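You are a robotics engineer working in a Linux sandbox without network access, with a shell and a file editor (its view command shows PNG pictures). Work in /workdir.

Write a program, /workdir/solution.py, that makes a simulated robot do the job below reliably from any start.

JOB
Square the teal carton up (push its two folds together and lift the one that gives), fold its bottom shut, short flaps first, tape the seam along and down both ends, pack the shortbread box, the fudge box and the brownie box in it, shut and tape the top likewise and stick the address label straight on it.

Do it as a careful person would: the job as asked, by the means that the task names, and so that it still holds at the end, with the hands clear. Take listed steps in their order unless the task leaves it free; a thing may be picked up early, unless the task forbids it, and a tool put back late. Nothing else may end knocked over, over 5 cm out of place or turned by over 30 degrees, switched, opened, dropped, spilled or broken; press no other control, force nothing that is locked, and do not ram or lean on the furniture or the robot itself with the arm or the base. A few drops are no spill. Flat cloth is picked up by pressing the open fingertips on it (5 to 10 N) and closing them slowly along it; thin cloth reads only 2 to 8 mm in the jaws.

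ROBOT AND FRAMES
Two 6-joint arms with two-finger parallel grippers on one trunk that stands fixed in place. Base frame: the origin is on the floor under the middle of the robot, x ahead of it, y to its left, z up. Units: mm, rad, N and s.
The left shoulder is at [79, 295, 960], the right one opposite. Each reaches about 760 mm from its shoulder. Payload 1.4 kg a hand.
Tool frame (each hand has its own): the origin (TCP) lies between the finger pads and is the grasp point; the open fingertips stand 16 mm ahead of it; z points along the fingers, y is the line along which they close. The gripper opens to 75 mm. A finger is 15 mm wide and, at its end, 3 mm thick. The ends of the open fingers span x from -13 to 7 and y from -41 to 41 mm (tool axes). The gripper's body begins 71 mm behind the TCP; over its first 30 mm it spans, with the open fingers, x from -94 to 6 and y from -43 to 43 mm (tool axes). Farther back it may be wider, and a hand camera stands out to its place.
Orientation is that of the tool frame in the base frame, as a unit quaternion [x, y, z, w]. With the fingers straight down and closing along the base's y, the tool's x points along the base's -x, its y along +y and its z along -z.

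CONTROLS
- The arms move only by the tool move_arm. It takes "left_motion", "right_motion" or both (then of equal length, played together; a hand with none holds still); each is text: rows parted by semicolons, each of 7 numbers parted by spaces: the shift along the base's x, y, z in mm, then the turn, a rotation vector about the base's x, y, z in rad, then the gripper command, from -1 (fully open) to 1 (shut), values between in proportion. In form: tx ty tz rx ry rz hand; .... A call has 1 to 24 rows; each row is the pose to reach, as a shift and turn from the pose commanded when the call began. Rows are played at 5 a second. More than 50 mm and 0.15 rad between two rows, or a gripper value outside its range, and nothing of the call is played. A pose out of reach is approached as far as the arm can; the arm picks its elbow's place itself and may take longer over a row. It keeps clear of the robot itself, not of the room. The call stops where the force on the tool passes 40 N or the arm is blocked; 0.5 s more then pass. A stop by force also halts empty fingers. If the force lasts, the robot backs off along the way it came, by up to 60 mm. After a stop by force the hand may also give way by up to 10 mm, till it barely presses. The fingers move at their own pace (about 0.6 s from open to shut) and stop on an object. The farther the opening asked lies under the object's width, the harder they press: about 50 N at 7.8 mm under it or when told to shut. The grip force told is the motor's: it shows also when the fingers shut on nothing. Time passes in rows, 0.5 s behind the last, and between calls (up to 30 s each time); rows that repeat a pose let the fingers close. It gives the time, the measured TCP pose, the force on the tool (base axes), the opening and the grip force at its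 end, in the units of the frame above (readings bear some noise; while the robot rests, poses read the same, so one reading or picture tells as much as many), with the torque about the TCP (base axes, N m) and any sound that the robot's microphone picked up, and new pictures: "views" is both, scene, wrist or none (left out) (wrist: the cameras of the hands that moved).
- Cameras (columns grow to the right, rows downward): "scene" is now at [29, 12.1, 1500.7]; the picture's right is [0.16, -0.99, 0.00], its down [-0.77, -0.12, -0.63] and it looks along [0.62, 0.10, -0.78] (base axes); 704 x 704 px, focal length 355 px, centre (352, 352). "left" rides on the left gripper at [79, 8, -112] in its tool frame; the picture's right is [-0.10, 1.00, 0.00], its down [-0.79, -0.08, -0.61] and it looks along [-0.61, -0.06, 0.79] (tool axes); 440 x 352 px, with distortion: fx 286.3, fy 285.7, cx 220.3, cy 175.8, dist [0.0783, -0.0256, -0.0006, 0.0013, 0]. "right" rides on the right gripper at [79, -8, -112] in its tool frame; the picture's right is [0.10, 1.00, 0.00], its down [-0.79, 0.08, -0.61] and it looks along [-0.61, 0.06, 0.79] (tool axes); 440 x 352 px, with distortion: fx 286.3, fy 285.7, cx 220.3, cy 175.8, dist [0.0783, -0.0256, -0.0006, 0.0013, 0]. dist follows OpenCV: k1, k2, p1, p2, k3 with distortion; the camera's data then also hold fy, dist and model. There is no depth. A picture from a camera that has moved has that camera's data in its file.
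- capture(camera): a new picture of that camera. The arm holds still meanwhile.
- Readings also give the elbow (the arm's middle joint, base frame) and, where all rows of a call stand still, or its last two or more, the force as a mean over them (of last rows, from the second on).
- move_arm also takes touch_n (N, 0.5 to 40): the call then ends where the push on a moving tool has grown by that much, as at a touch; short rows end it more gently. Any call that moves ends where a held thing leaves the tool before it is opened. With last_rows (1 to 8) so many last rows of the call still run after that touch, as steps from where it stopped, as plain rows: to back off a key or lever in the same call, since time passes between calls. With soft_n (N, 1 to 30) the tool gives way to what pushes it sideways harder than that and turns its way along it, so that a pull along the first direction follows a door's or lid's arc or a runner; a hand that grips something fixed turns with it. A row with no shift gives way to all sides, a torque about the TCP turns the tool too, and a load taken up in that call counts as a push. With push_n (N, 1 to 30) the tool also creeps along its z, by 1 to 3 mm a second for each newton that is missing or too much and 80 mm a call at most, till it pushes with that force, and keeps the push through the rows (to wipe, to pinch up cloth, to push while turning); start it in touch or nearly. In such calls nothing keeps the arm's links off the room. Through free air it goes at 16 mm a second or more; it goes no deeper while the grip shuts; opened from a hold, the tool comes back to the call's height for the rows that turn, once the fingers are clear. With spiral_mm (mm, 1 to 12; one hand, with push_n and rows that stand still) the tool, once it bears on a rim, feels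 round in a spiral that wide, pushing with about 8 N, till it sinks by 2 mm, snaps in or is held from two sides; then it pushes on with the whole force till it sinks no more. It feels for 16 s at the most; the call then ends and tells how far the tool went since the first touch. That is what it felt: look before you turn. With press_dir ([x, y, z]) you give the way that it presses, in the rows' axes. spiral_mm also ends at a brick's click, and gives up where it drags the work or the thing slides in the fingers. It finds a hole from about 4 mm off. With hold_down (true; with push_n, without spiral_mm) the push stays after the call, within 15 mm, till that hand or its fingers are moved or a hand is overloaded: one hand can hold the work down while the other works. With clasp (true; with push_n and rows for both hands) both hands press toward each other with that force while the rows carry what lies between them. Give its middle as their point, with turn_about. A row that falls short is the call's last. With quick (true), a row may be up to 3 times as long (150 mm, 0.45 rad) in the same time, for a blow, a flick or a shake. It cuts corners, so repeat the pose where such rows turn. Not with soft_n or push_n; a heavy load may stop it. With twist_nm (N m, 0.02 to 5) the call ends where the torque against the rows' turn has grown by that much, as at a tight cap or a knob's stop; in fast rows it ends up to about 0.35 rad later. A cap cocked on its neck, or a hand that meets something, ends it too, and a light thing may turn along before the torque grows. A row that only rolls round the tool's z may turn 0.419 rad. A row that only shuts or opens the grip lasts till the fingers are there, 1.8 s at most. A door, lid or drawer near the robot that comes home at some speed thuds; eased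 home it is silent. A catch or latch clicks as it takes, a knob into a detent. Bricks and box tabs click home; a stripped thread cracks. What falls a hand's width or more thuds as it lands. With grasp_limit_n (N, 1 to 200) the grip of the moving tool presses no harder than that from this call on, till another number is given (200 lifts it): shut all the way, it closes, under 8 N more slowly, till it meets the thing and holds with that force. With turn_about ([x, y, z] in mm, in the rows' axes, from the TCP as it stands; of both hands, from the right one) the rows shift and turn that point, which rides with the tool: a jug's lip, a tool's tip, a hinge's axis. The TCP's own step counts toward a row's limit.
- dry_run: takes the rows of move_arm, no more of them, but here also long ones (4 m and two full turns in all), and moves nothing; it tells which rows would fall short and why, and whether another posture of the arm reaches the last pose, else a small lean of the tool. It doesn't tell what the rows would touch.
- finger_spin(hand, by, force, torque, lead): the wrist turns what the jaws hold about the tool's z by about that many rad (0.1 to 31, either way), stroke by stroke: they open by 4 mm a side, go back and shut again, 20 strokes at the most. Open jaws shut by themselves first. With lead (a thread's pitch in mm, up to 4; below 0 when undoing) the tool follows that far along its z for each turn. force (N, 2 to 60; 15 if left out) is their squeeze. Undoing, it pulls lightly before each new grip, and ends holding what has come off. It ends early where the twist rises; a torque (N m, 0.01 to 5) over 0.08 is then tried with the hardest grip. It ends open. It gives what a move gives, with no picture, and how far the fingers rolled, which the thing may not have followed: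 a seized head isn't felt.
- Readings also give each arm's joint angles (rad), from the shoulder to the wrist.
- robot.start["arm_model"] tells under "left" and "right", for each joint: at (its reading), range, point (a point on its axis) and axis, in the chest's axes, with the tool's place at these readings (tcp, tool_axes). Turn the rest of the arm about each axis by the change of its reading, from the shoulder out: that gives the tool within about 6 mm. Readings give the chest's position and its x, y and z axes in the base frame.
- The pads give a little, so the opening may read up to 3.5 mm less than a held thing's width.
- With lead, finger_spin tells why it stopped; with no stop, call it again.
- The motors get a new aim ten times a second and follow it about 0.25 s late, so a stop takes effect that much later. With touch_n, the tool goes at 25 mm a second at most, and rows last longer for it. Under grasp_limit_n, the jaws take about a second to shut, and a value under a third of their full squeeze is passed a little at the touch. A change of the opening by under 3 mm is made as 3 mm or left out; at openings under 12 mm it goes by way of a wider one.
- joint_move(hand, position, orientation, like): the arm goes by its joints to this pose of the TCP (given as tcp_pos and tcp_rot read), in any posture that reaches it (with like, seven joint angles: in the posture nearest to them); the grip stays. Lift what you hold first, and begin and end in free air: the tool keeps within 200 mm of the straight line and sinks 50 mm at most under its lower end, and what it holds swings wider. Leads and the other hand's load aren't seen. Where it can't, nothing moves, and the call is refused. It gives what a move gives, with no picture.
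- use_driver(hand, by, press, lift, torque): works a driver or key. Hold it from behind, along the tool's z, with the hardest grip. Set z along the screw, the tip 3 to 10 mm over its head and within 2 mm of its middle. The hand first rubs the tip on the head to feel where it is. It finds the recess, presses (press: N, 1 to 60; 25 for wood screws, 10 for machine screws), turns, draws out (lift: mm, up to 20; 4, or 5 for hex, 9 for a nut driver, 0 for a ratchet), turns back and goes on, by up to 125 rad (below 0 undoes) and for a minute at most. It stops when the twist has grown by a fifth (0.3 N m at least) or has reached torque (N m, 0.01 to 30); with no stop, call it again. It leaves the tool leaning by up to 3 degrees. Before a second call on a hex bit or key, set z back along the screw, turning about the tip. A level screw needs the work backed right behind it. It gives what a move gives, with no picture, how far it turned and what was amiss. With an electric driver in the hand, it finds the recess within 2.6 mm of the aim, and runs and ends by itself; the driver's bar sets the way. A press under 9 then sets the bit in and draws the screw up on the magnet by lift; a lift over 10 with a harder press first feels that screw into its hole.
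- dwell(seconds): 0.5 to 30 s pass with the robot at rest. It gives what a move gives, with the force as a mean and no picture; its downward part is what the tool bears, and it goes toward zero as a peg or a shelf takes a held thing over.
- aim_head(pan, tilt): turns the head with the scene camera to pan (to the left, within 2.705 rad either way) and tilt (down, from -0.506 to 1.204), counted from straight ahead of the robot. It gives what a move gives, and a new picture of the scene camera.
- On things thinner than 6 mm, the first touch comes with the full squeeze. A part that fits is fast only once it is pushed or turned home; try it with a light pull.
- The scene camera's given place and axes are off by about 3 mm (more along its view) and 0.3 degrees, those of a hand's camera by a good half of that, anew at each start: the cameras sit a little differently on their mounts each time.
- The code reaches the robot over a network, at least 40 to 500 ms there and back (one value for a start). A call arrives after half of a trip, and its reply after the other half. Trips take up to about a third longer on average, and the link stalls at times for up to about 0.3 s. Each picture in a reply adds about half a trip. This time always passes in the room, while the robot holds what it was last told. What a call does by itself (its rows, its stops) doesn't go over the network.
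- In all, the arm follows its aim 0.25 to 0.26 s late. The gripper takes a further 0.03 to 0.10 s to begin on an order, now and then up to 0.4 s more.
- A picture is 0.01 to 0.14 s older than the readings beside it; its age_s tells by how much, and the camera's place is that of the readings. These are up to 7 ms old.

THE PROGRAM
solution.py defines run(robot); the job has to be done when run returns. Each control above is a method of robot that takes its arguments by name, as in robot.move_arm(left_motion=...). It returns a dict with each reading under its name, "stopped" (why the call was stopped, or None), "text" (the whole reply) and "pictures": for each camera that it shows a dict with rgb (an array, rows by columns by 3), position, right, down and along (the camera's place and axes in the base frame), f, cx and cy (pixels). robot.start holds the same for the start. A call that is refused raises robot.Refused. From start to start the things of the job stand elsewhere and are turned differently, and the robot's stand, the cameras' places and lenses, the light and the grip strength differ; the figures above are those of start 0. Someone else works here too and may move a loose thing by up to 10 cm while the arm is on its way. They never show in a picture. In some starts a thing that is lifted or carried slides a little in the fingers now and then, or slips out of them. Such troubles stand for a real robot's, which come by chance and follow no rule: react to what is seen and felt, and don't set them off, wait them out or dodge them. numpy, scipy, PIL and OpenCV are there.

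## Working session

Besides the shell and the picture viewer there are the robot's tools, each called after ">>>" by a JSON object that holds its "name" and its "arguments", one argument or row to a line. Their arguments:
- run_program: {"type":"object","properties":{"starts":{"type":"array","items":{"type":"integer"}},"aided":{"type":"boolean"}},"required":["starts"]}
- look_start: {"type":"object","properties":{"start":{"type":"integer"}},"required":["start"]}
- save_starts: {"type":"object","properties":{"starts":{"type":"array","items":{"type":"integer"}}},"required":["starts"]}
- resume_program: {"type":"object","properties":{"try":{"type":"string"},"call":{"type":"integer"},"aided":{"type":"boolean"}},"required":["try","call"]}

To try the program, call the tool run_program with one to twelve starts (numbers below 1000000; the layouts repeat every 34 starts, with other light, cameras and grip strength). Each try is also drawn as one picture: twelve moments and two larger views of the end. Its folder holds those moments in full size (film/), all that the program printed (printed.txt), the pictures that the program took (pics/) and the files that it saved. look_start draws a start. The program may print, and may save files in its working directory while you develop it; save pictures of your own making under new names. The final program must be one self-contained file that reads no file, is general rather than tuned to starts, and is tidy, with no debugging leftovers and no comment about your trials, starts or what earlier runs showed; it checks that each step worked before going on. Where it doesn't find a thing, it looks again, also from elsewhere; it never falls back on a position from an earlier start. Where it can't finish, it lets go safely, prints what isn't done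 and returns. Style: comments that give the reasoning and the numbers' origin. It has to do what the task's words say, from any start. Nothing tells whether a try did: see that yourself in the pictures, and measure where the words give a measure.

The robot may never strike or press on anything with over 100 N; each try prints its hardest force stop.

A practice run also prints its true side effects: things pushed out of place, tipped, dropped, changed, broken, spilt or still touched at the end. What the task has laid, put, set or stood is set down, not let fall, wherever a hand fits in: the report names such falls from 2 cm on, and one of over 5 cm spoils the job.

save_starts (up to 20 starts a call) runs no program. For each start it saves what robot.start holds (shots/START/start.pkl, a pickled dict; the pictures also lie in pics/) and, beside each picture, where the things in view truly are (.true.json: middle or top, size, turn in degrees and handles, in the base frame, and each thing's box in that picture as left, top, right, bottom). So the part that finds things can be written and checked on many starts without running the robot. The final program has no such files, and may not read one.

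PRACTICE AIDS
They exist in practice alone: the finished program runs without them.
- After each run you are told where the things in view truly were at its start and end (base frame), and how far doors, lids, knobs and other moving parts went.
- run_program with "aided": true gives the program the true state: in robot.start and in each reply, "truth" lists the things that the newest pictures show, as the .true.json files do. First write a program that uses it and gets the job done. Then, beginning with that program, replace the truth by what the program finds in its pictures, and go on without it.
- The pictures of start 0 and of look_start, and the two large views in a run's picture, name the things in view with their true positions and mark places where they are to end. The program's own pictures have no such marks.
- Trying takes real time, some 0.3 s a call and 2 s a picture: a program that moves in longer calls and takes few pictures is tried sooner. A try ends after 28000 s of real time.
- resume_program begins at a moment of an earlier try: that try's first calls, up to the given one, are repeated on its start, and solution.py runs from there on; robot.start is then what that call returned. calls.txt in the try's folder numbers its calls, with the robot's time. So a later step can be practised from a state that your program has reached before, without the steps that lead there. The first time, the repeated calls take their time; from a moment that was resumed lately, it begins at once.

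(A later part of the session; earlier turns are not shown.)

```bash
cd /workdir; cat v2/b_arms.py v2/c_things.py
```

```text
# ------------------------------------------------------------------ motion
# The joints are springs with dry friction. Both were measured from the readings:
# a row is commanded beyond its aim by the friction's lag and by the deflection
# that makes the wanted force, so forces need no sensor.

STIFFNESS = vec(80, 80, 80, 10, 10, 10)  # N m / rad
LAG = vec(4.5, 13, 10, 11, 9, 8) / 1000  # rad


class Key:
    """A pose to pass, the jaws' opening there, and the force (N) and torque (N m) to exert.

    weight (N) is what the hand carries besides, at centre in the tool's axes.
    """

    weight, centre = 0.0, ZERO

    def __init__(self, p, R, width=0.0, force=ZERO, torque=ZERO, weight=0.0, centre=ZERO):
        self.p, self.R, self.width = vec(p), R, float(width)
        self.force, self.torque, self.weight, self.centre = vec(force), vec(torque), weight, centre

    def load(self):
        lift = self.weight * Z
        return np.concatenate([self.force + lift, self.torque + cross(self.R @ self.centre, lift) / 1000])

    def but(self, shift=ZERO, **changes):
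        return Key(**{**vars(self), 'p': self.p + shift, **changes})

    def towards(self, other, part):
        mix = {k: v + (getattr(other, k) - v) * part for k, v in vars(self).items() if k != 'R'}
        return Key(R=from_vector(to_vector(other.R @ self.R.T) * part) @ self.R, **mix)


def solve(hand, keys):
    """Joint angles at the keys, those to command for the keys' forces, and the room left to the limits."""
    q, room = inverse(hand, vec([k.p for k in keys]), vec([k.R for k in keys]))
    load = vec([k.load() for k in keys])
    if not load.any():
        return q, q, room
    aim = q + (jacobian(hand, q) @ load[..., None])[..., 0] / STIFFNESS
    # The elbow must not be commanded through the stretched posture, at 0.24 rad.
    limit = np.minimum(np.minimum(aim - RANGE[:, 0], RANGE[:, 1] - aim).min(-1), aim[:, 2] - 0.35)
    return q, aim, np.minimum(room, limit)


class Arms:
    """Both arms, moved in true poses: the readings are corrected by the joints' zero errors."""

    def __init__(self, robot):
        self.robot = robot
        self.reading = dict(robot.start)
        self.zero = {h: np.zeros(6) for h in HANDS}
        self.bias = {h: np.zeros(6) for h in HANDS}
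        self.commanded, self.goal, self.drift = {}, {}, {}
        for hand in HANDS:
            self.restart(hand, self.opening(hand))

    def restart(self, hand, width):
        """Take the measured pose as the commanded one, as the robot does after a stop."""
        R = Rotation.from_quat(self.reading[hand + '_tcp_rot']).as_matrix()
        self.commanded[hand] = vec(self.reading[hand + '_tcp_pos']), R
        self.goal[hand] = Key(*self.pose(hand), width)
        self.drift[hand] = np.zeros(6)

    def note(self, reply):
        self.reading.update(reply)
        return reply

    def read_joints(self, hand):
        j, s = self.reading[hand + '_joint angles'], SIDE[hand]
        return vec(-s * j[0], j[1], j[3], j[4], s * (j[5] - np.pi / 2), -s * j[6])

    def joints(self, hand):
        return self.read_joints(hand) + self.zero[hand]

    def pose(self, hand):
        return forward(hand, self.joints(hand))

    def opening(self, hand):
        return self.reading[hand + '_grip_width']

    def push(self, hand):
        """The force at the fingertips, from how far the joints are sprung; the wrist's tell it best."""
        q, aim, _ = solve(hand, [self.goal[hand]])
        torque = STIFFNESS * (aim[0] - self.joints(hand))
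        doubt = STIFFNESS * LAG
        return np.linalg.lstsq(jacobian(hand, q[0])[:, :3] / doubt[:, None], torque / doubt, rcond=None)[0]

    def wait(self, seconds):
        self.note(self.robot.dwell(seconds=seconds))

    def rows(self, hand, keys):
        """TCP poses to command for the keys, and which way each joint's friction then acts."""
        q, aim, room = solve(hand, [self.goal[hand]] + keys)
        if room[1:].min() < min(room[0], 0) - 0.02:
            raise Trouble('a pose is out of the %s arm\'s reach' % hand)
        drift = [self.drift[hand]]
        for change in np.diff(q, axis=0):
            drift.append(np.clip(drift[-1] + change / 0.003, -1, 1))
        aim = aim[1:] - self.zero[hand] + self.bias[hand] + vec(drift[1:]) * LAG
        p, R = forward(hand, np.clip(aim, RANGE[:, 0] + 0.01, RANGE[:, 1] - 0.01))
        return p - AHEAD * R[..., 2], R, drift[1:]

    def move(self, step=35.0, options=None, **paths):
        """Take one or both hands through their keys, in step with each other, at most step mm a row."""
        paths = {h: [p] if isinstance(p, Key) else list(p) for h, p in paths.items()}
        count = max(map(len, paths.values()))
        paths = {h: [self.goal[h]] + p + p[-1:] * (count - len(p)) for h, p in paths.items()}
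        pieces = np.ones(count)
        for keys in paths.values():
            for i, (a, b) in enumerate(zip(keys, keys[1:])):
                pieces[i] = max(pieces[i], norm(b.p - a.p) / step, norm(to_vector(b.R @ a.R.T)) * 300 / step,
                                norm(b.force - a.force) / 2.5, abs(b.width - a.width) / 20)
        paths = {h: [a.towards(b, (j + 1) / n) for a, b, n in zip(keys, keys[1:], np.ceil(pieces - 1e-6))
                     for j in range(int(n))] for h, keys in paths.items()}
        rows = {h: list(zip(*self.rows(h, keys), keys)) for h, keys in paths.items()}
        self.keep_within_limits(rows)
        for first in range(0, len(next(iter(rows.values()))), 24):
            self.play({h: r[first:first + 24] for h, r in rows.items()}, options or {})

    def keep_within_limits(self, rows):
        """Halve the rows that would pass move_arm's 50 mm or 0.15 rad."""
        i = 0
        while i < len(next(iter(rows.values()))):
            before = {h: r[i - 1][:2] if i else self.commanded[h] for h, r in rows.items()}
            steps = {h: (r[i][0] - before[h][0], to_vector(r[i][1] @ before[h][1].T)) for h, r in rows.items()}
            if all(norm(shift) < 49 and norm(turn) < 0.148 for shift, turn in steps.values()):
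                i += 1
                continue
            for h, (shift, turn) in steps.items():
                rows[h].insert(i, (before[h][0] + shift / 2, from_vector(turn / 2) @ before[h][1]) + rows[h][i][2:])

    def play(self, rows, options):
        motion = {}
        for hand, part in rows.items():
            p0, R0 = self.commanded[hand]
            lines = [(*(p - p0), *to_vector(R @ R0.T), np.clip(1 - k.width / 37.5, -1, 1)) for p, R, _, k in part]
            motion[hand + '_motion'] = ';'.join(' '.join('%.4f' % v for v in line) for line in lines)
        reply = self.note(self.robot.move_arm(**motion, **options))
        why = reply['stopped'] or ' '.join(line for line in reply['text'].splitlines() if 'out of reach' in line)
        for hand, part in rows.items():
            p, R, self.drift[hand], self.goal[hand] = part[-1]
            self.commanded[hand] = p, R
            if why:
                self.restart(hand, part[-1][3].width)
        if why:
            raise Trouble(why)

    def jaws(self, hand, width, **options):
        """Open or shut one hand where it is, and give the fingers time to arrive."""
        self.move(options=options, **{hand: [self.goal[hand].but(width=width)] * 3})

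    def settle(self, *hands):
        """In free air, take out what the joints still miss of their goal."""
        for hand in hands:
            miss = solve(hand, [self.goal[hand]])[0][0] - self.joints(hand)
            self.bias[hand] = np.clip(self.bias[hand] + 0.7 * miss, -0.03, 0.03)


# ---------------------------------------------------------------- planning

# The robot's column, plate and shoulders, as large as dry_run shows it to take them, less 8 mm.
BODY = [Block((0, 0, 1200), np.eye(3), (110, 110, 700)), Block((0, 0, 849), np.eye(3), (340, 960, 30))] + [
    Block(shoulder(hand), np.eye(3), (120, 110, 200)) for hand in HANDS]


def clearance(balls, blocks, spare=0.0):
    """Least gap between the arm and the blocks, sparing the first mm of the fingers."""
    keep = BEHIND >= spare
    return min([(b.distance(balls[..., keep, :]) - RADII[keep]).min() for b in blocks], default=99.0)


def rate(paths, blocks, work=None, spare=20.0, table=True):
    """Margins (mm) of hands' paths: to joint limits (100 mm a rad), things, the work and each other.

    work(i) gives the blocks that are being handled, as they stand at key i.
    """
    margins, aimed = [], []
    for hand, keys in paths.items():
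        q, aim, room = solve(hand, keys)
        width = vec([k.width for k in keys])
        balls = arm_balls(hand, q, width)
        margins += [100 * room.min(), clearance(balls, blocks + BODY)]
        if table:
            margins.append((balls[..., 2] - RADII - TABLE)[:, BEHIND >= spare].min() + 10)
        if work:
            margins.append(min(clearance(b, work(i), spare) for i, b in enumerate(balls)) + 10)
        # The robot keeps its arms apart by their commanded poses, not by the true ones.
        aimed.append((balls, balls if aim is q else arm_balls(hand, aim, width)))
        # It takes an arm for blocked that stays some 120 mm behind its command.
        margins.append(125 - norm(aimed[-1][1] - balls)[:, 0].max())
    if len(aimed) == 2:
        margins.append(min(arm_gap(a, b) for a, b in zip(*aimed)) - 15)
    return vec(margins)


def merit(margins):
    """A soft minimum, so that every narrow margin counts and none beyond some 40 mm does."""
    return -8 * np.logaddexp.reduce(-np.append(margins, 45) / 8)


def best(margins_of, first, low, high, rounds=250):
    """The numbers within bounds that give the widest margins, by a random climb from a first guess."""
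    rng = np.random.default_rng(0)
    low, high = vec(low), vec(high)
    x = np.clip(vec(first), low, high)
    top = merit(margins_of(x))
    for i in range(rounds):
        if top > 33:
            break
        width = (high - low) * 0.35 * 0.15 ** (i / rounds) * (rng.random(len(x)) < max(0.4, 1.5 / len(x)))
        trial = np.clip(x + width * rng.standard_normal(len(x)), low, high)
        value = merit(margins_of(trial)) if width.any() else top
        if value > top:
            x, top = trial, value
    return x, margins_of(x)


def best_of(margins_of, choices, rounds=80, tried=3):
    """The best of several ways, each given as (way, first guess, low, high); the most promising are refined."""
    choices = sorted(choices, key=lambda choice: -merit(margins_of(choice[0], vec(choice[1]))))
    found = []
    for way, *bounds in choices[:tried]:
        found.append((way, *best(lambda v: margins_of(way, v), *bounds, rounds)))
        if merit(found[-1][2]) > 25:
            break
    return max(found, key=lambda plan: merit(plan[2]))


def route(hand, start, goal, blocks, held=None, other=None):
    """Joint angles along a clear way from one key to another, or None.

    held are balls (tool axes: x, y, z, radius) of what the hand carries, other the balls of the other arm.
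    """
    (q0, q1), _, _ = solve(hand, [start, goal])
    radii = RADII if held is None else np.r_[RADII, held[:, 3]]

    def gaps(q):
        balls = arm_balls(hand, q, np.full(len(q), max(start.width, goal.width)))
        if held is not None:
            p, R = forward(hand, q)
            balls = np.concatenate([balls, p[:, None] + held[:, :3] @ R.transpose(0, 2, 1)], 1)
        d = [balls[..., 2] - TABLE] + [b.distance(balls) for b in blocks + BODY]
        if other is not None:
            d.append((cdist(balls.reshape(-1, 3), other) - RADII).min(1).reshape(len(q), -1) - 15)
        return (np.min(d, 0) - radii).min(1), balls

    def through(vias):
        stops = [q0] + vias + [q1]
        counts = [2 + int(abs((b - a) * (550, 550, 400, 300, 250, 200)).max() / 25) for a, b in zip(stops, stops[1:])]
        q = np.vstack([q0] + [np.linspace(a, b, n)[1:] for a, b, n in zip(stops, stops[1:], counts)])
        gap, balls = gaps(q)
        gone = np.r_[0, np.cumsum(norm(np.diff(balls, axis=0)).max(1))]
        # Near its two ends the way may be as narrow as they are.
        needed = np.minimum(30, np.minimum(gap[0] + 0.15 * gone, gap[-1] + 0.15 * (gone[-1] - gone)) - 3)
        return (gap - needed).min(), q, gone

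    def near(key, shift):
        q, room = inverse(hand, key.p + shift, key.R)
        return [q] if room > 0.03 else []

    rng = np.random.default_rng(1)
    tries = [[]] + [near(start, h * Z) + near(goal, h * Z) for h in (60, 130)]
    tries += [near(start, -h * start.R[:, 2]) + near(goal, -h * goal.R[:, 2]) for h in (50, 100)]
    found = None
    for i in range(160):
        if i < len(tries):
            vias = tries[i]
        else:
            ends = [near(k, rng.normal(0, 35, 3) + rng.uniform(0, 90) * Z - rng.uniform(0, 70) * k.R[:, 2]) for k in (start, goal)]
            middle = (q0 + q1) / 2 + rng.normal(0, 0.25, 6) - rng.uniform(0, 0.6) * vec(0, 1, 0, 0, 0, 0)
            middle = np.clip(middle, RANGE[:, 0] + 0.1, RANGE[:, 1] - 0.1)
            middle[2] = max(middle[2], 0.6)
            vias = ends[0] + [middle] * (rng.random() < 0.6) + ends[1]
        way = through(vias)
        if found is None or way[0] > found[0]:
            found = way
        if found[0] >= 0:
            break
    return found[1:] if found[0] > -12 else None


def travel(arms, blocks, held=None, step=42.0, **goals):
    """Take hands through free air to their goals: together where they keep apart, else one by one."""
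    held = held or {}

    def balls(hand, key):
        return arm_balls(hand, solve(hand, [key])[0], vec([key.width]))[0]

    def keys(hand, way, count=None):
        q, gone = way
        count = count or 1 + int(gone[-1] / step)
        parts = np.arange(1, count + 1) / count
        p, R = forward(hand, np.column_stack([np.interp(parts * gone[-1], gone, j) for j in q.T]))
        return [arms.goal[hand].towards(goals[hand], f).but(p=a, R=b) for f, a, b in zip(parts, p, R)]

    if len(goals) == 2:
        ways = {h: route(h, arms.goal[h], goals[h], blocks, held.get(h)) for h in HANDS}
        if all(ways.values()) and not held:
            count = 1 + int(max(w[1][-1] for w in ways.values()) / step)
            paths = {h: keys(h, ways[h], count) for h in HANDS}
            gap = [arm_gap(*([balls(h, paths[h][i])] for h in HANDS)) for i in range(count)]
            if min(gap) > min(40, gap[0] - 3, gap[-1] - 3):
                return arms.move(step=49, **paths)
    for order in (list(goals), list(goals)[::-1])[:len(goals)]:
        now, ways = dict(arms.goal), {}
        for hand in order:
            other = HANDS[hand == 'left']
            ways[hand] = route(hand, now[hand], goals[hand], blocks, held.get(hand), balls(other, now[other]))
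            now[hand] = goals[hand]
        if all(ways.values()) and (len(goals) == 1 or arm_gap([balls(order[0], goals[order[0]])], [balls(order[1], arms.goal[order[1]])]) > 15):
            for hand in order:
                arms.move(step=49, **{hand: keys(hand, ways[hand])})
            return None
    raise Trouble('no clear way for the arm')


# ------------------------------------------------------------------ things

LONG, SHORT, CARD, FLAP = 210.0, 150.0, 3.5, 76.0  # the carton's inside, its card and its flaps
RIM = {'long': 50.5, 'short': 47.0}  # the flaps' creases, from the middle of the walls
WALLS = ('front', 'left', 'back', 'right')
BOTTOM, TOP = -1, 1
BOXES = {'shortbread box': (120, 50, 38), 'fudge box': (90, 48, 32), 'brownie box': (75, 52, 36)}
GUN_WEIGHT, GUN_CENTRE = 4.6, vec(-135, 45, 0)


class Carton:
    """The carton as twelve panels.

    Its own axes are x along the front wall, y toward its top and z toward the back wall; the origin
    is the middle of the front wall's inner face. shear is the angle between front and left wall (near
    zero when flat), flaps[end, wall] how far a flap is folded in. It rests on the table after so many
    quarter turns about x: lying, bottom up, lying on its back wall, upright.
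    """

    def __init__(self, x, y, yaw, turns=0, shear=rad(2), flaps=None):
        self.x, self.y, self.yaw, self.turns, self.shear = x, y, yaw, turns, shear
        self.flaps = dict(flaps or {(end, wall): 0.0 for end in (BOTTOM, TOP) for wall in WALLS})

    def but(self, **changes):
        return Carton(**{**vars(self), **changes})

    @property
    def R(self):
        return spin(2, self.yaw) @ spin(0, -self.turns * np.pi / 2)

    @property
    def origin(self):
        height = (CARD, RIM['long'] + FLAP, CARD + SHORT * np.sin(self.shear), RIM['long'] + CARD / 2)[self.turns]
        return vec(self.x, self.y, TABLE + height)

    @property
    def rise(self):
        """From the front wall to the back wall, in the carton's own axes."""
        return SHORT * vec(np.cos(self.shear), 0, np.sin(self.shear))

    @property
    def middle(self):
        return self.at(*self.rise / 2)

    def at(self, *local):
        return self.origin + self.R @ vec(local)

    def moved_to(self, middle):
        x, y = vec(self.x, self.y) + middle[:2] - self.middle[:2]
        return self.but(x=x, y=y)

    def own_panels(self):
        up = self.rise / SHORT
        side = cross(up, Y)
        walls = {'front': (ZERO, -Z), 'back': (self.rise, Z),
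                 'left': (self.rise / 2 - LONG / 2 * X, side), 'right': (self.rise / 2 + LONG / 2 * X, -side)}
        panels = {}
        for wall, (inner, out) in walls.items():
            width, rim = (LONG, RIM['long']) if wall in ('front', 'back') else (SHORT, RIM['short'])
            middle = inner + out * CARD / 2
            panels[wall] = Block(middle, axes(out, y=Y), (width + CARD, 2 * rim, CARD))
            for end in (BOTTOM, TOP):
                c, s = np.cos(self.flaps[end, wall]), np.sin(self.flaps[end, wall])
                along = end * c * Y - s * out
                R = axes(c * out + end * s * Y, y=along)
                panels[end, wall] = Block(middle + end * rim * Y + along * FLAP / 2, R, (width - 6, FLAP, CARD))
        return panels

    def panels(self):
        origin, R = self.origin, self.R
        return {name: b.placed(origin, R) for name, b in self.own_panels().items()}

    def blocks(self):
        return list(self.panels().values())

    def body(self):
        """The walls and what they enclose, as one block."""
        return Block(self.middle, self.R, (LONG + 2 * CARD, 2 * RIM['long'] + CARD, SHORT + 2 * CARD))


def upper_end(c):
    return BOTTOM if c.turns == 1 else TOP


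def flat_at(x, y, yaw):
    return Carton(0, 0, yaw).moved_to(vec(x, y))


def box_at(name, x, y, yaw):
    return Block((x, y, TABLE + BOXES[name][2] / 2), spin(2, yaw), BOXES[name])


# The gun's own axes: x from handle to nose, y toward the side with the roll, z off the table
# when it lies there; the origin is the middle of its roller.
HANDLE = Block((-235, 29, 0), np.eye(3), (120, 22, 32))
GUN = [HANDLE, Block((-113, 58, 0), np.eye(3), (104, 104, 58)), Block((-30, 16, 0), np.eye(3), (84, 56, 58))]


def gun_at(x, y, yaw):
    """The roller and axes of the gun lying with its centre of gravity at x, y."""
    return vec(x, y, TABLE + 29) - spin(2, yaw) @ GUN_CENTRE, spin(2, yaw)


def label_at(x, y, yaw):
    """The label on its feeder, whose edge it overhangs by 20 mm toward -x."""
    return Block((x, y, TABLE + 75), spin(2, yaw), (90, 56, 0.3))


def tray_at(x, y, yaw, height=16):
    """The wooden tray of another job, to the left."""
    return Block((x, y, TABLE + height / 2), spin(2, yaw), (260, 190, height))


def solid(name, place):
    """The blocks that a thing at its place takes up."""
    if name in BOXES:
        return [box_at(name, *place)]
    if name == 'tape gun':
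        return [block.placed(*gun_at(*place)) for block in GUN]
    if name == 'label':
        label = label_at(*place)
        return [Block(label.at(38, 0, -37.5), label.R, (118, 120, 75)), label]
    return [tray_at(*place, 105)]  # with the biscuits that stand on it


DEPTH = 400.0  # of the free part of the table; behind it the leaflets lean back


def leaflets(edge):
    return Block((edge + DEPTH + 60, 0, TABLE + 130), spin(1, rad(23)), (10, 2000, 290))
```

```bash
cd /workdir; cat v2/d_eyes.py
```

```text
# ------------------------------------------------------------------ vision
# A thing is a list of parts: (block, colour of its two z faces, colour of its other faces).
# It is found by laying that model over the picture and drawing its outline onto the colour edges.

# Hue and its spread (degrees) and the saturation that counts in full, measured after white balance.
COLOURS = {'teal': (180, 28, 0.3), 'yellow': (47, 18, 0.3), 'pink': (335, 30, 0.14), 'blue': (217, 24, 0.25),
           'red': (2, 20, 0.3), 'tan': (29, 20, 0.25)}


def project(lens, eye, R, points):
    fx, fy, cx, cy, (k1, k2, p1, p2, k3) = lens
    local = (points - eye) @ R
    u, v = np.moveaxis(local[..., :2] / np.maximum(local[..., 2:], 1), -1, 0)
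    r2 = np.minimum(u * u + v * v, 1.5)
    gain = 1 + r2 * (k1 + r2 * (k2 + r2 * k3))
    return np.stack([fx * (u * gain + 2 * p1 * u * v + p2 * (r2 + 2 * u * u)) + cx,
                     fy * (v * gain + 2 * p2 * u * v + p1 * (r2 + 2 * v * v)) + cy], -1)


def first_hit(eye, rays, parts):
    """The colour that each ray meets first ('' for none), how many ray lengths away, and on which part."""
    R = vec([b.R for b, *_ in parts])
    start = vec([(eye - b.middle) @ b.R for b, *_ in parts])[:, None]
    half = vec([b.size / 2 for b, *_ in parts])[:, None]
    along = rays @ R + 1e-12
    enter, leave = (-np.sign(along) * half - start) / along, (np.sign(along) * half - start) / along
    depth = np.where((enter.max(2) < leave.min(2)) & (enter.max(2) > 0), enter.max(2), np.inf)
    nearest, each = depth.argmin(0), np.arange(len(rays))
    colours = np.array([part[1:] for part in parts], 'U8')[nearest, 1 * (enter[nearest, each].argmax(1) != 2)]
    return np.where(np.isfinite(depth.min(0)), colours, ''), depth.min(0), nearest


class View:
    """A picture with its camera's corrected place; hidden marks the pixels that the arms cover."""

    def __init__(self, picture, eye, R):
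        self.eye, self.R = eye, R
        # The given centre counts from the picture's corner, the array from its first pixel's middle.
        self.lens = (picture['f'], picture.get('fy', picture['f']), picture['cx'] - 0.5, picture['cy'] - 0.5, picture.get('dist', [0] * 5))
        rgb = cv2.GaussianBlur(np.float32(picture['rgb']), (0, 0), 0.6)
        # The table, the fingers and the walls are grey: they give the white balance.
        sample = rgb[::4, ::4].reshape(-1, 3)
        grey = sample[(np.ptp(sample, axis=1) < 0.25 * sample.max(1)) & (sample.min(1) > 60) & (sample.max(1) < 245)]
        self.rgb = rgb / np.float32(np.median(grey / grey.mean(1, keepdims=True), 0)) if len(grey) > 100 else rgb
        self.hidden = np.zeros(rgb.shape[:2], np.uint8)
        self.maps = {}

    def pixels(self, points):
        return project(self.lens, self.eye, self.R, points)

    def hide_balls(self, centres, radii):
        depth = (centres - self.eye) @ self.R[:, 2]
        for centre, radius, d in zip(centres, radii, depth):
            if d > radius + 20:
                size = self.lens[0] * (radius + 8) * norm(centre - self.eye) / d ** 2
                cv2.circle(self.hidden, tuple(np.int32(self.pixels(centre)).tolist()), int(size), 1, -1)

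    def hide_hull(self, points):
        hull = cv2.convexHull(np.int32(self.pixels(points)))
        cv2.fillConvexPoly(self.hidden, hull, 1)
        cv2.polylines(self.hidden, [hull], True, 1, 9)

    def map(self, colour):
        """For each pixel, how much it looks like the colour (0 to 1) and how much light of that colour it has."""
        if colour not in self.maps:
            r, g, b = cv2.split(self.rgb)
            across, up, bright = r - (g + b) / 2, 0.866 * (g - b), (r + g + b) / 3
            strength = np.hypot(across, up) / (bright + 15)
            if colour == 'white':
                like = np.clip(1.5 - strength / 0.16, 0, 1) * np.clip(bright / 255, 0, 1) ** 2
                light = np.minimum(np.minimum(r, g), b) ** 3 / 255 ** 2  # the feeder under the label is nearly as bright
            else:
                hue, spread, full = COLOURS[colour]
                off = wrap(np.degrees(np.arctan2(up, across)) - hue, 360) / spread
                like = np.clip(1.5 - 1.5 * off ** 2, 0, 1) * np.clip(1.4 * strength / full - 0.4, 0, 1)
                light = across * np.cos(rad(hue)) + up * np.sin(rad(hue))
            self.maps[colour] = np.float32(like), np.float32(np.maximum(light, 0))
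        return self.maps[colour]

    @staticmethod
    def read(image, pixels, outside=0):
        """Values at a table of pixels."""
        return cv2.remap(image, np.float32(pixels), None, cv2.INTER_LINEAR, borderValue=outside)

    def seen(self, pixels):
        return self.read(self.hidden, pixels, 1) == 0

    def outline(self, parts, spacing):
        """Points on the parts' edges, about so many pixels apart, that border on one of the colours.

        Gives for each its part, its place in that part, the way out of the colour (3D, one pixel long) and the colour.
        """
        owner, local, along = [], [], []
        for i, (block, *_) in enumerate(parts):
            scale = self.lens[0] / norm(block.middle - self.eye)
            for k in range(3):
                count = int(round(block.size[k] * scale / spacing))
                shares = (np.arange(count) + 0.5) / max(count, 1) - 0.5
                points = [np.roll([s, a, b], k) for s in shares for a in (-0.5, 0.5) for b in (-0.5, 0.5)]
                owner, local, along = owner + [i] * len(points), local + points, along + [block.R[:, k]] * len(points)
        owner, local = np.array(owner, int), vec(local).reshape(-1, 3)
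        rays = places(parts, owner, local) - self.eye
        out = unit(np.cross(vec(along).reshape(-1, 3), rays)) * norm(rays)[:, None] / self.lens[0]
        (plus, d1, _), (minus, d2, _) = [first_hit(self.eye, rays + s * 0.05 * out, parts) for s in (1, -1)]
        on_top = abs(np.minimum(d1, d2) - 1) < 0.002
        found = []
        for sign, inner, outer in ((1, minus, plus), (-1, plus, minus)):
            # Narrow gaps don't show, and narrow strips of a part mostly lie in the shade.
            within, _, part = first_hit(self.eye, rays - sign * 5 * unit(out), parts)
            beyond = first_hit(self.eye, rays + sign * 2.5 * out, parts)[0]
            keep = on_top & (inner != '') & (inner != outer) & (within == inner) & (part == owner) & (beyond != inner)
            found.append((owner[keep], local[keep], sign * out[keep], inner[keep]))
        return [np.concatenate(column) for column in zip(*found)]

    def edges(self, parts, reach, spacing=6):
        """Where the outline's points are in the picture, looking so many pixels to both sides.

        Gives part, place, normal, the pixel found, and whether one was.
        """
        owner, local, out, colour = self.outline(parts, spacing)
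        points = places(parts, owner, local)
        here = self.pixels(points)
        normal = unit(self.pixels(points + out) - here)
        steps = np.arange(-reach - 3, reach + 3.1, 0.5)
        lines = here[:, None] + steps[:, None] * normal[:, None]
        keep = self.seen(lines)[:, len(steps) // 2 - 6:len(steps) // 2 + 7].all(1) if len(lines) else np.zeros(0, bool)
        owner, local, normal, here, lines, colour = [v[keep] for v in (owner, local, normal, here, lines, colour)]
        if not len(lines):
            return owner, local, normal, here, np.zeros(0, bool)
        like, light = np.zeros((2,) + lines.shape[:2])
        for name in set(colour):
            like[colour == name], light[colour == name] = [self.read(m, lines[colour == name]) for m in self.map(name)]

        def mean(values, side):
            return sum(values[:, 6 + side * k:len(steps) - 6 + side * k] for k in (1, 2, 3, 4)) / 4
        drop = mean(like, -1) * (mean(light, -1) - mean(light, 1)) / (mean(light, -1) + 15)
        drop = drop * self.seen(lines + 3 * normal[:, None])[:, 6:-6]
        best = np.argmax(drop * (1 - 0.3 * abs(steps[6:-6]) / reach), 1)
        # To a fraction of a pixel, the edge is the centre of the light's fall nearby.
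        around = best[:, None] + np.arange(1, 11)
        fall = np.minimum(np.diff(np.take_along_axis(light, around, 1), axis=1), 0) ** 2 + 1e-6
        shift = (fall * (steps[around[:, 1:]] - 0.25)).sum(1) / fall.sum(1)
        return owner, local, normal, here + shift[:, None] * normal, drop[np.arange(len(best)), best] > 0.15

    def likeness(self, parts, moves, grain=1.0):
        """How well the picture shows the parts' outline, for each of the moves (functions of points)."""
        owner, local, out, colour = self.outline(parts, 8 * grain)
        points, total, count = places(parts, owner, local), 0, 0
        for name in set(colour):
            like = cv2.GaussianBlur(self.map(name)[0], (0, 0), 1.2 * grain)
            inner, outer = [self.pixels(moves((points + s * grain * out)[colour == name])) for s in (-1.5, 3.5)]
            seen = self.seen(inner) & self.seen(outer)
            total = total + (seen * (self.read(like, inner) - self.read(like, outer))).sum(1)
            count = count + seen.sum(1)
        return total / np.maximum(count, 0.6 * len(points) + 1)

    def coverage(self, parts):
        """The share of the parts' outline that is in the picture and not behind an arm."""
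        owner, local, *_ = self.outline(parts, 6)
        return self.seen(self.pixels(places(parts, owner, local))[None]).mean() if len(owner) else 0.0

    def amount(self, colour, points):
        """How much the visible ones of these points look like the colour."""
        pixels = self.pixels(vec(points).reshape(1, -1, 3))
        seen = self.seen(pixels)
        return (self.read(self.map(colour)[0], pixels) * seen).sum() / max(seen.sum(), 1)


def places(parts, owner, local):
    middle, R, size = [vec([getattr(b, key) for b, *_ in parts])[owner] for key in ('middle', 'R', 'size')]
    return middle + (R @ (local * size)[..., None])[..., 0]


def refine(views, stage, first, doubt, reaches, grain=0.5, start=None):
    """The numbers that lay the model best over the pictures, and for each the share of its outline that is there.

    stage(x) gives the parts, and may place the views' cameras; doubt tells how well the first guess is known.
    """
    first, doubt = vec(first), vec(doubt)
    x = vec(first if start is None else start)
    for reach in reaches:
        parts = stage(x)
        edges = [view.edges(parts, reach) for view in views]

        def misses(x):
            parts = stage(x)
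            return np.concatenate([((view.pixels(places(parts, owner, local)) - pixel) * normal).sum(1)
                                   for view, (owner, local, normal, pixel, _) in zip(views, edges)])
        miss, found = misses(x), np.concatenate([e[4] for e in edges])
        slope = np.column_stack([(misses(x + 0.001 * d) - miss) * 1000 for d in np.diag(doubt)])
        step = np.zeros(len(x))
        for scale in np.geomspace(reach, max(grain, reach / 4), 6):
            weight = found / (1 + ((miss + slope @ step) / scale) ** 2) / (3 * grain) ** 2  # neighbours err alike
            step = -np.linalg.solve(slope.T * weight @ slope + np.eye(len(x)), slope.T * weight @ miss + (x - first) / doubt)
        x = x + step * doubt
    good = np.split(found & (abs(misses(x)) < 2.4 * grain), np.cumsum([len(e[4]) for e in edges])[:-1])
    return x, vec([g.sum() / max(len(g), 12) for g in good])


def search(view, model, around, span, turn, grain):
    """The likeliest x, y and yaw for model(x, y, yaw), within span (mm) and turn (rad) of a guess: one for each range of yaws."""
    middle = vec(*around[:2], TABLE)
    pace = 2.5 * grain * norm(middle - view.eye) / view.lens[0]
    size = max(norm(b.corners()[:, :2] - around[:2]).max() for b, *_ in model(*around))
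    line = np.linspace(-span, span, 2 * int(span / pace) + 1)
    shifts = vec([[x, y, 0] for x in line for y in line])
    yaws = around[2] + np.linspace(-turn, turn, 2 * int(turn * size / pace) + 1)
    found = []
    for group in np.array_split(yaws, min(len(yaws), 1 + int(6 * turn))):  # the outline hardly changes within a third of a radian
        parts = model(*around[:2], group.mean())
        for yaws in np.array_split(group, 1 + len(group) * len(shifts) // 20000):
            turns = spin(2, group.mean() - yaws)
            like = view.likeness(parts, lambda p: (((p - middle) @ turns)[:, None] + middle + shifts[:, None]).reshape(-1, *p.shape), grain)
            like = like - np.tile(0.02 * (norm(shifts) / span) ** 2, len(yaws))  # where the picture leaves it open, the guess holds
            i, j = divmod(np.argmax(like), len(shifts))
            found.append((np.max(like), *(around[:2] + shifts[j, :2]), yaws[i]))
    return vec(sorted(found, reverse=True))[:, 1:]


def spots(view, colour, height, size, edge):
    """Where on the table, at that height, a colour stands out most within a square of the size."""
    x, y = np.meshgrid(np.arange(edge - 20, edge + DEPTH + 20, 4.0), np.arange(-720, 560, 4.0), indexing='ij')
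    pixels = view.pixels(np.stack([x, y, np.full_like(x, TABLE + height)], -1))
    like = view.read(view.map(colour)[0], pixels) * view.seen(pixels)
    amount = cv2.blur(like, (size // 4,) * 2, borderType=cv2.BORDER_CONSTANT)
    amount = cv2.GaussianBlur(amount - cv2.blur(like, (size // 2,) * 2, borderType=cv2.BORDER_REPLICATE), (0, 0), size / 24)
    found = []
    while len(found) < 4 and amount.max() > 0.015:
        i = np.unravel_index(amount.argmax(), x.shape)
        found.append((x[i], y[i]))
        amount[np.hypot(x - x[i], y - y[i]) < 0.8 * size] = 0
    return found


def fit(view, model, around, span, turn):
    """x, y and yaw of a thing that lies near a guess, and the share of its visible outline that fits the picture."""
    grain = max(1, 1.5 * view.lens[0] / norm(vec(*around[:2], TABLE) - view.eye))  # no finer than 1.5 mm

    def stage(v):  # a flat view also shows by how much its camera's height is off
        return [(block.placed(v[3] * Z, np.eye(3)), *colours) for block, *colours in model(*v[:3])]
    found = [refine([view], stage, np.r_[first, 0], (10, 10, 0.2, 1.5), np.int32(grain * vec(5, 3, 2.4)), 0.6 * grain)
             for first in search(view, model, vec(around), span, turn, grain)[:4]]
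    x, shares = max(found, key=lambda fitted: fitted[1][0])
    return x[:3], shares[0]


def table_edge(view):
    """The x of the table's front edge, where the dark floor gives way to the light top."""
    x, y = np.meshgrid(np.arange(170, 480, 2.0), np.arange(-450, 450, 6.0), indexing='ij')
    light = view.read(view.rgb.max(2), view.pixels(np.stack([x, y, np.full_like(x, TABLE)], -1)))
    profile = np.median(light, 1)
    return x[3 + np.argmax(profile[6:] / (profile[:-6] + 30)), 0]


def mount(hand):
    """A hand camera's place and axes in the tool's axes, from the fingertips, as the robot's data give them."""
    place = vec(79, 7.9 * SIDE[hand], -128.3)
    along = vec(0, 0, -25.6) - place
    return place, axes(along, x=cross(along, Z))


FINGER = vec([[x, y, -back] for back, x0 in ((0, -8), (22, -25), (70, -92)) for x in (x0, 7) for y in (0, 3 + 0.29 * back)])
LIMB_BALLS = vec([[0, 0, z, 62] for z in (0, 70, 140, 210)])  # the upper arm


class Eyes:
    """The three cameras. The scene camera's head is aimed once, so that its error stays the same."""

    def __init__(self, arms):
        self.arms = arms
        self.error = {camera: np.zeros(6) for camera in ('scene',) + HANDS}  # of each one's place and axes

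    def place(self, view):
        (eye, R), error = view.given, self.error[view.camera]
        if view.camera != 'scene':
            tip, tool = forward(view.camera, view.joints + self.arms.zero[view.camera])
            place, turn = mount(view.camera)
            eye, R = tip + tool @ place, tool @ turn
        view.eye, view.R = eye + R @ error[:3], R @ from_vector(error[3:])

    def look(self, camera='scene'):
        arms = self.arms
        picture = arms.note(arms.robot.capture(camera=camera))['pictures'][camera]
        view = View(picture, vec(picture['position']), axes(vec(picture['along']), x=vec(picture['right'])))
        view.camera, view.given = camera, (view.eye, view.R)
        view.joints = None if camera == 'scene' else arms.read_joints(camera)
        self.place(view)
        for hand in HANDS:
            q, width = arms.joints(hand), arms.opening(hand)
            (top, upper), _, _, (tip, R) = links(hand, q)
            for side in (-1, 1):
                if camera in (hand, 'scene') or (tip - view.eye) @ view.R[:, 2] > 110:
                    view.hide_hull(tip + ((FINGER + width / 2 * Y) * (1, side, 1)) @ R.T)
            if hand == camera:
                view.hidden[266:] = 1  # the gripper's body
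            else:
                view.hide_balls(arm_balls(hand, q[None], vec([width]))[0], RADII)
                view.hide_balls(top + LIMB_BALLS[:, :3] @ upper.T, LIMB_BALLS[:, 3])
        return view

    def calibrate(self, views, flat):
        """The joints' zero errors and the cameras', from pictures of the flat carton."""
        errors = *self.error.values(), *self.arms.zero.values()

        def stage(x):
            for error, value in zip(errors, x[3:].reshape(5, 6)):
                error[:] = value
            for view in views:
                self.place(view)
            return carton_parts(flat.but(x=x[0], y=x[1], yaw=x[2]))
        camera, joints = np.r_[2, 2, 3, rad([0.25] * 3)], rad([1, 1, 1, 2.5, 2.5, 3.5])
        doubt = np.r_[20, 20, 0.05, camera, 0.6 * camera, 0.6 * camera, joints, joints]
        first = np.r_[flat.x, flat.y, flat.yaw, np.zeros(30)]
        x, shares = refine(views, stage, first, doubt, (40, 30, 20, 12, 8, 6, 5), 1.5, first + np.r_[0, 0, 0, np.ravel(errors)])
        stage(x)
        return flat.but(x=x[0], y=x[1], yaw=x[2]), shares


def look_key(hand, at, turn, dip, distance, roll, width=0.0):
    """A hand's camera looks at a point: over the shut fingers, or between the open ones."""
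    sight = heading(azimuth(at - shoulder(hand)) + turn, dip)
    R = axes(sight, x=-Z) @ spin(2, roll) @ spin(1, rad(37.7 if width else 21))
    return Key(at - distance * sight - R @ mount(hand)[0], R, width)


def plan_look(at, distance, blocks, screens, hands=HANDS):
    """The hand and key for a steep view of a point, past the screens."""
    def margins(hand, v):
        key = look_key(hand, at, *v)
        sight = np.linspace(at, key.p + key.R @ mount(hand)[0], 8)[1:]
        free = min([b.distance(sight).min() for b in screens], default=99)
        return np.r_[rate({hand: [key]}, blocks, spare=0) - 10, 35 * v[1], 35 + (distance - v[2]) / 4, free - 25]
    choices = [(hand, [0, dip, distance, 0], [-1, 0.6, distance - 20, -1.5], [1, 1.5, distance + 80, 1.5]) for hand in hands for dip in (0.8, 1.2)]
    hand, v, _ = best_of(margins, choices, 50, 2)
    return hand, look_key(hand, at, *v)


def calibration_keys(hand, flat, blocks, near):
    """Views of the flat carton, whole or of its corners, from postures that differ as much as may be."""
    rng = np.random.default_rng(0)
    points = [flat.middle + near * flat.R @ vec(*rng.choice((-1, 1), 2) * (150, 95), 0) for _ in range(300)]
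    ways = rng.uniform([-1.2, 0.65, 200 if near else 300, -1.9], [1.2, 1.45, 240 if near else 380, 1.9], (300, 4))
    keys = [look_key(hand, at, *way, 75) for at, way in zip(points, ways)]
    q, _, room = solve(hand, keys)
    good = [i for i in np.flatnonzero(room > 0.2) if rate({hand: [keys[i]]}, blocks, spare=0).min() > 20]
    chosen = [good[np.argmin(norm(q[good] - q[good].mean(0)))]]
    while len(chosen) < 4:
        chosen.append(good[np.argmax(cdist(q[good], q[chosen]).min(1))])
    return [keys[i] for i in chosen]


def carton_parts(c):
    return [(block, 'teal', '') for block in c.blocks()]


def disc(middle, radius, height):
    """A wheel about z, as six spokes."""
    return [Block(middle, spin(2, a), (1.97 * radius, 0.53 * radius, height)) for a in np.arange(6) * np.pi / 6]


GUN_PARTS = ([(HANDLE, 'red', 'red')] + [(b, 'red', 'red') for b in disc((-113, 58, 2), 36, 50)]
             + [(b, 'tan', '') for b in disc((-113, 58, 0), 55, 48)])


def gun_parts(roller, G):
    return [(block.placed(roller, G), *colours) for block, *colours in GUN_PARTS]


# What is looked for on the table: its model, its colour with the height and width at which that lies, and how it may be turned.
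LOOKS = {'carton': (lambda *v: carton_parts(flat_at(*v)), 'teal', 8, 260, -np.pi / 2, rad(50)),
         'tape gun': (lambda *v: gun_parts(*gun_at(*v)), 'red', 50, 120, 0.5, np.pi / 2),
         'label': (lambda *v: [(label_at(*v), 'white', '')], 'white', 75, 64, 0, rad(45)),
         'tray': (lambda *v: [(tray_at(*v), 'tan', 'tan')], 'tan', 16, 200, 0, rad(10))}
for box, paint in zip(BOXES, ('yellow', 'pink', 'blue')):
    LOOKS[box] = (lambda *v, box=box, paint=paint: [(box_at(box, *v), paint, paint)], paint, 25, 80, 0, np.pi / 2)


def handle_parts(*place):
    """From close by only the gun's handle is to be trusted: the roll's face may mirror the light."""
    return gun_parts(*gun_at(*place))[:1]


def find(view, name, edge):
    """Places on the table where a thing may lie, the likeliest first, each with the share of its whole outline that fits."""
    model, colour, height, size, yaw, turn = LOOKS[name]
    found = [fit(view, model, (*spot, yaw), 0.2 * size + 15, turn) for spot in spots(view, colour, height, size, edge)]
    found = [(place, share * view.coverage(model(*place))) for place, share in found]
    return sorted([f for f in found if f[1] > 0.2], key=lambda f: -f[1])


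def fit_carton(view, c, span, turn):
    """The carton near where it is thought to be, with the angles of the flaps that stand up."""
    flaps = [name for name, angle in c.flaps.items() if c.turns % 2 and name[0] == upper_end(c) and angle < rad(65)]

    def state(x, y, yaw, *angles):
        return c.but(yaw=yaw, flaps={**c.flaps, **dict(zip(flaps, angles))}).moved_to(vec(x, y))
    place = search(view, lambda *v: carton_parts(state(*v)), vec(*c.middle[:2], c.yaw), span, turn, 1.5)[0]
    x, shares = refine([view], lambda v: carton_parts(state(*v)), np.r_[place, [c.flaps[name] for name in flaps]],
                       np.r_[10, 10, 0.1, [0.12] * len(flaps)], (7, 5, 3, 2), 0.6)
    return state(*x), shares[0]
```

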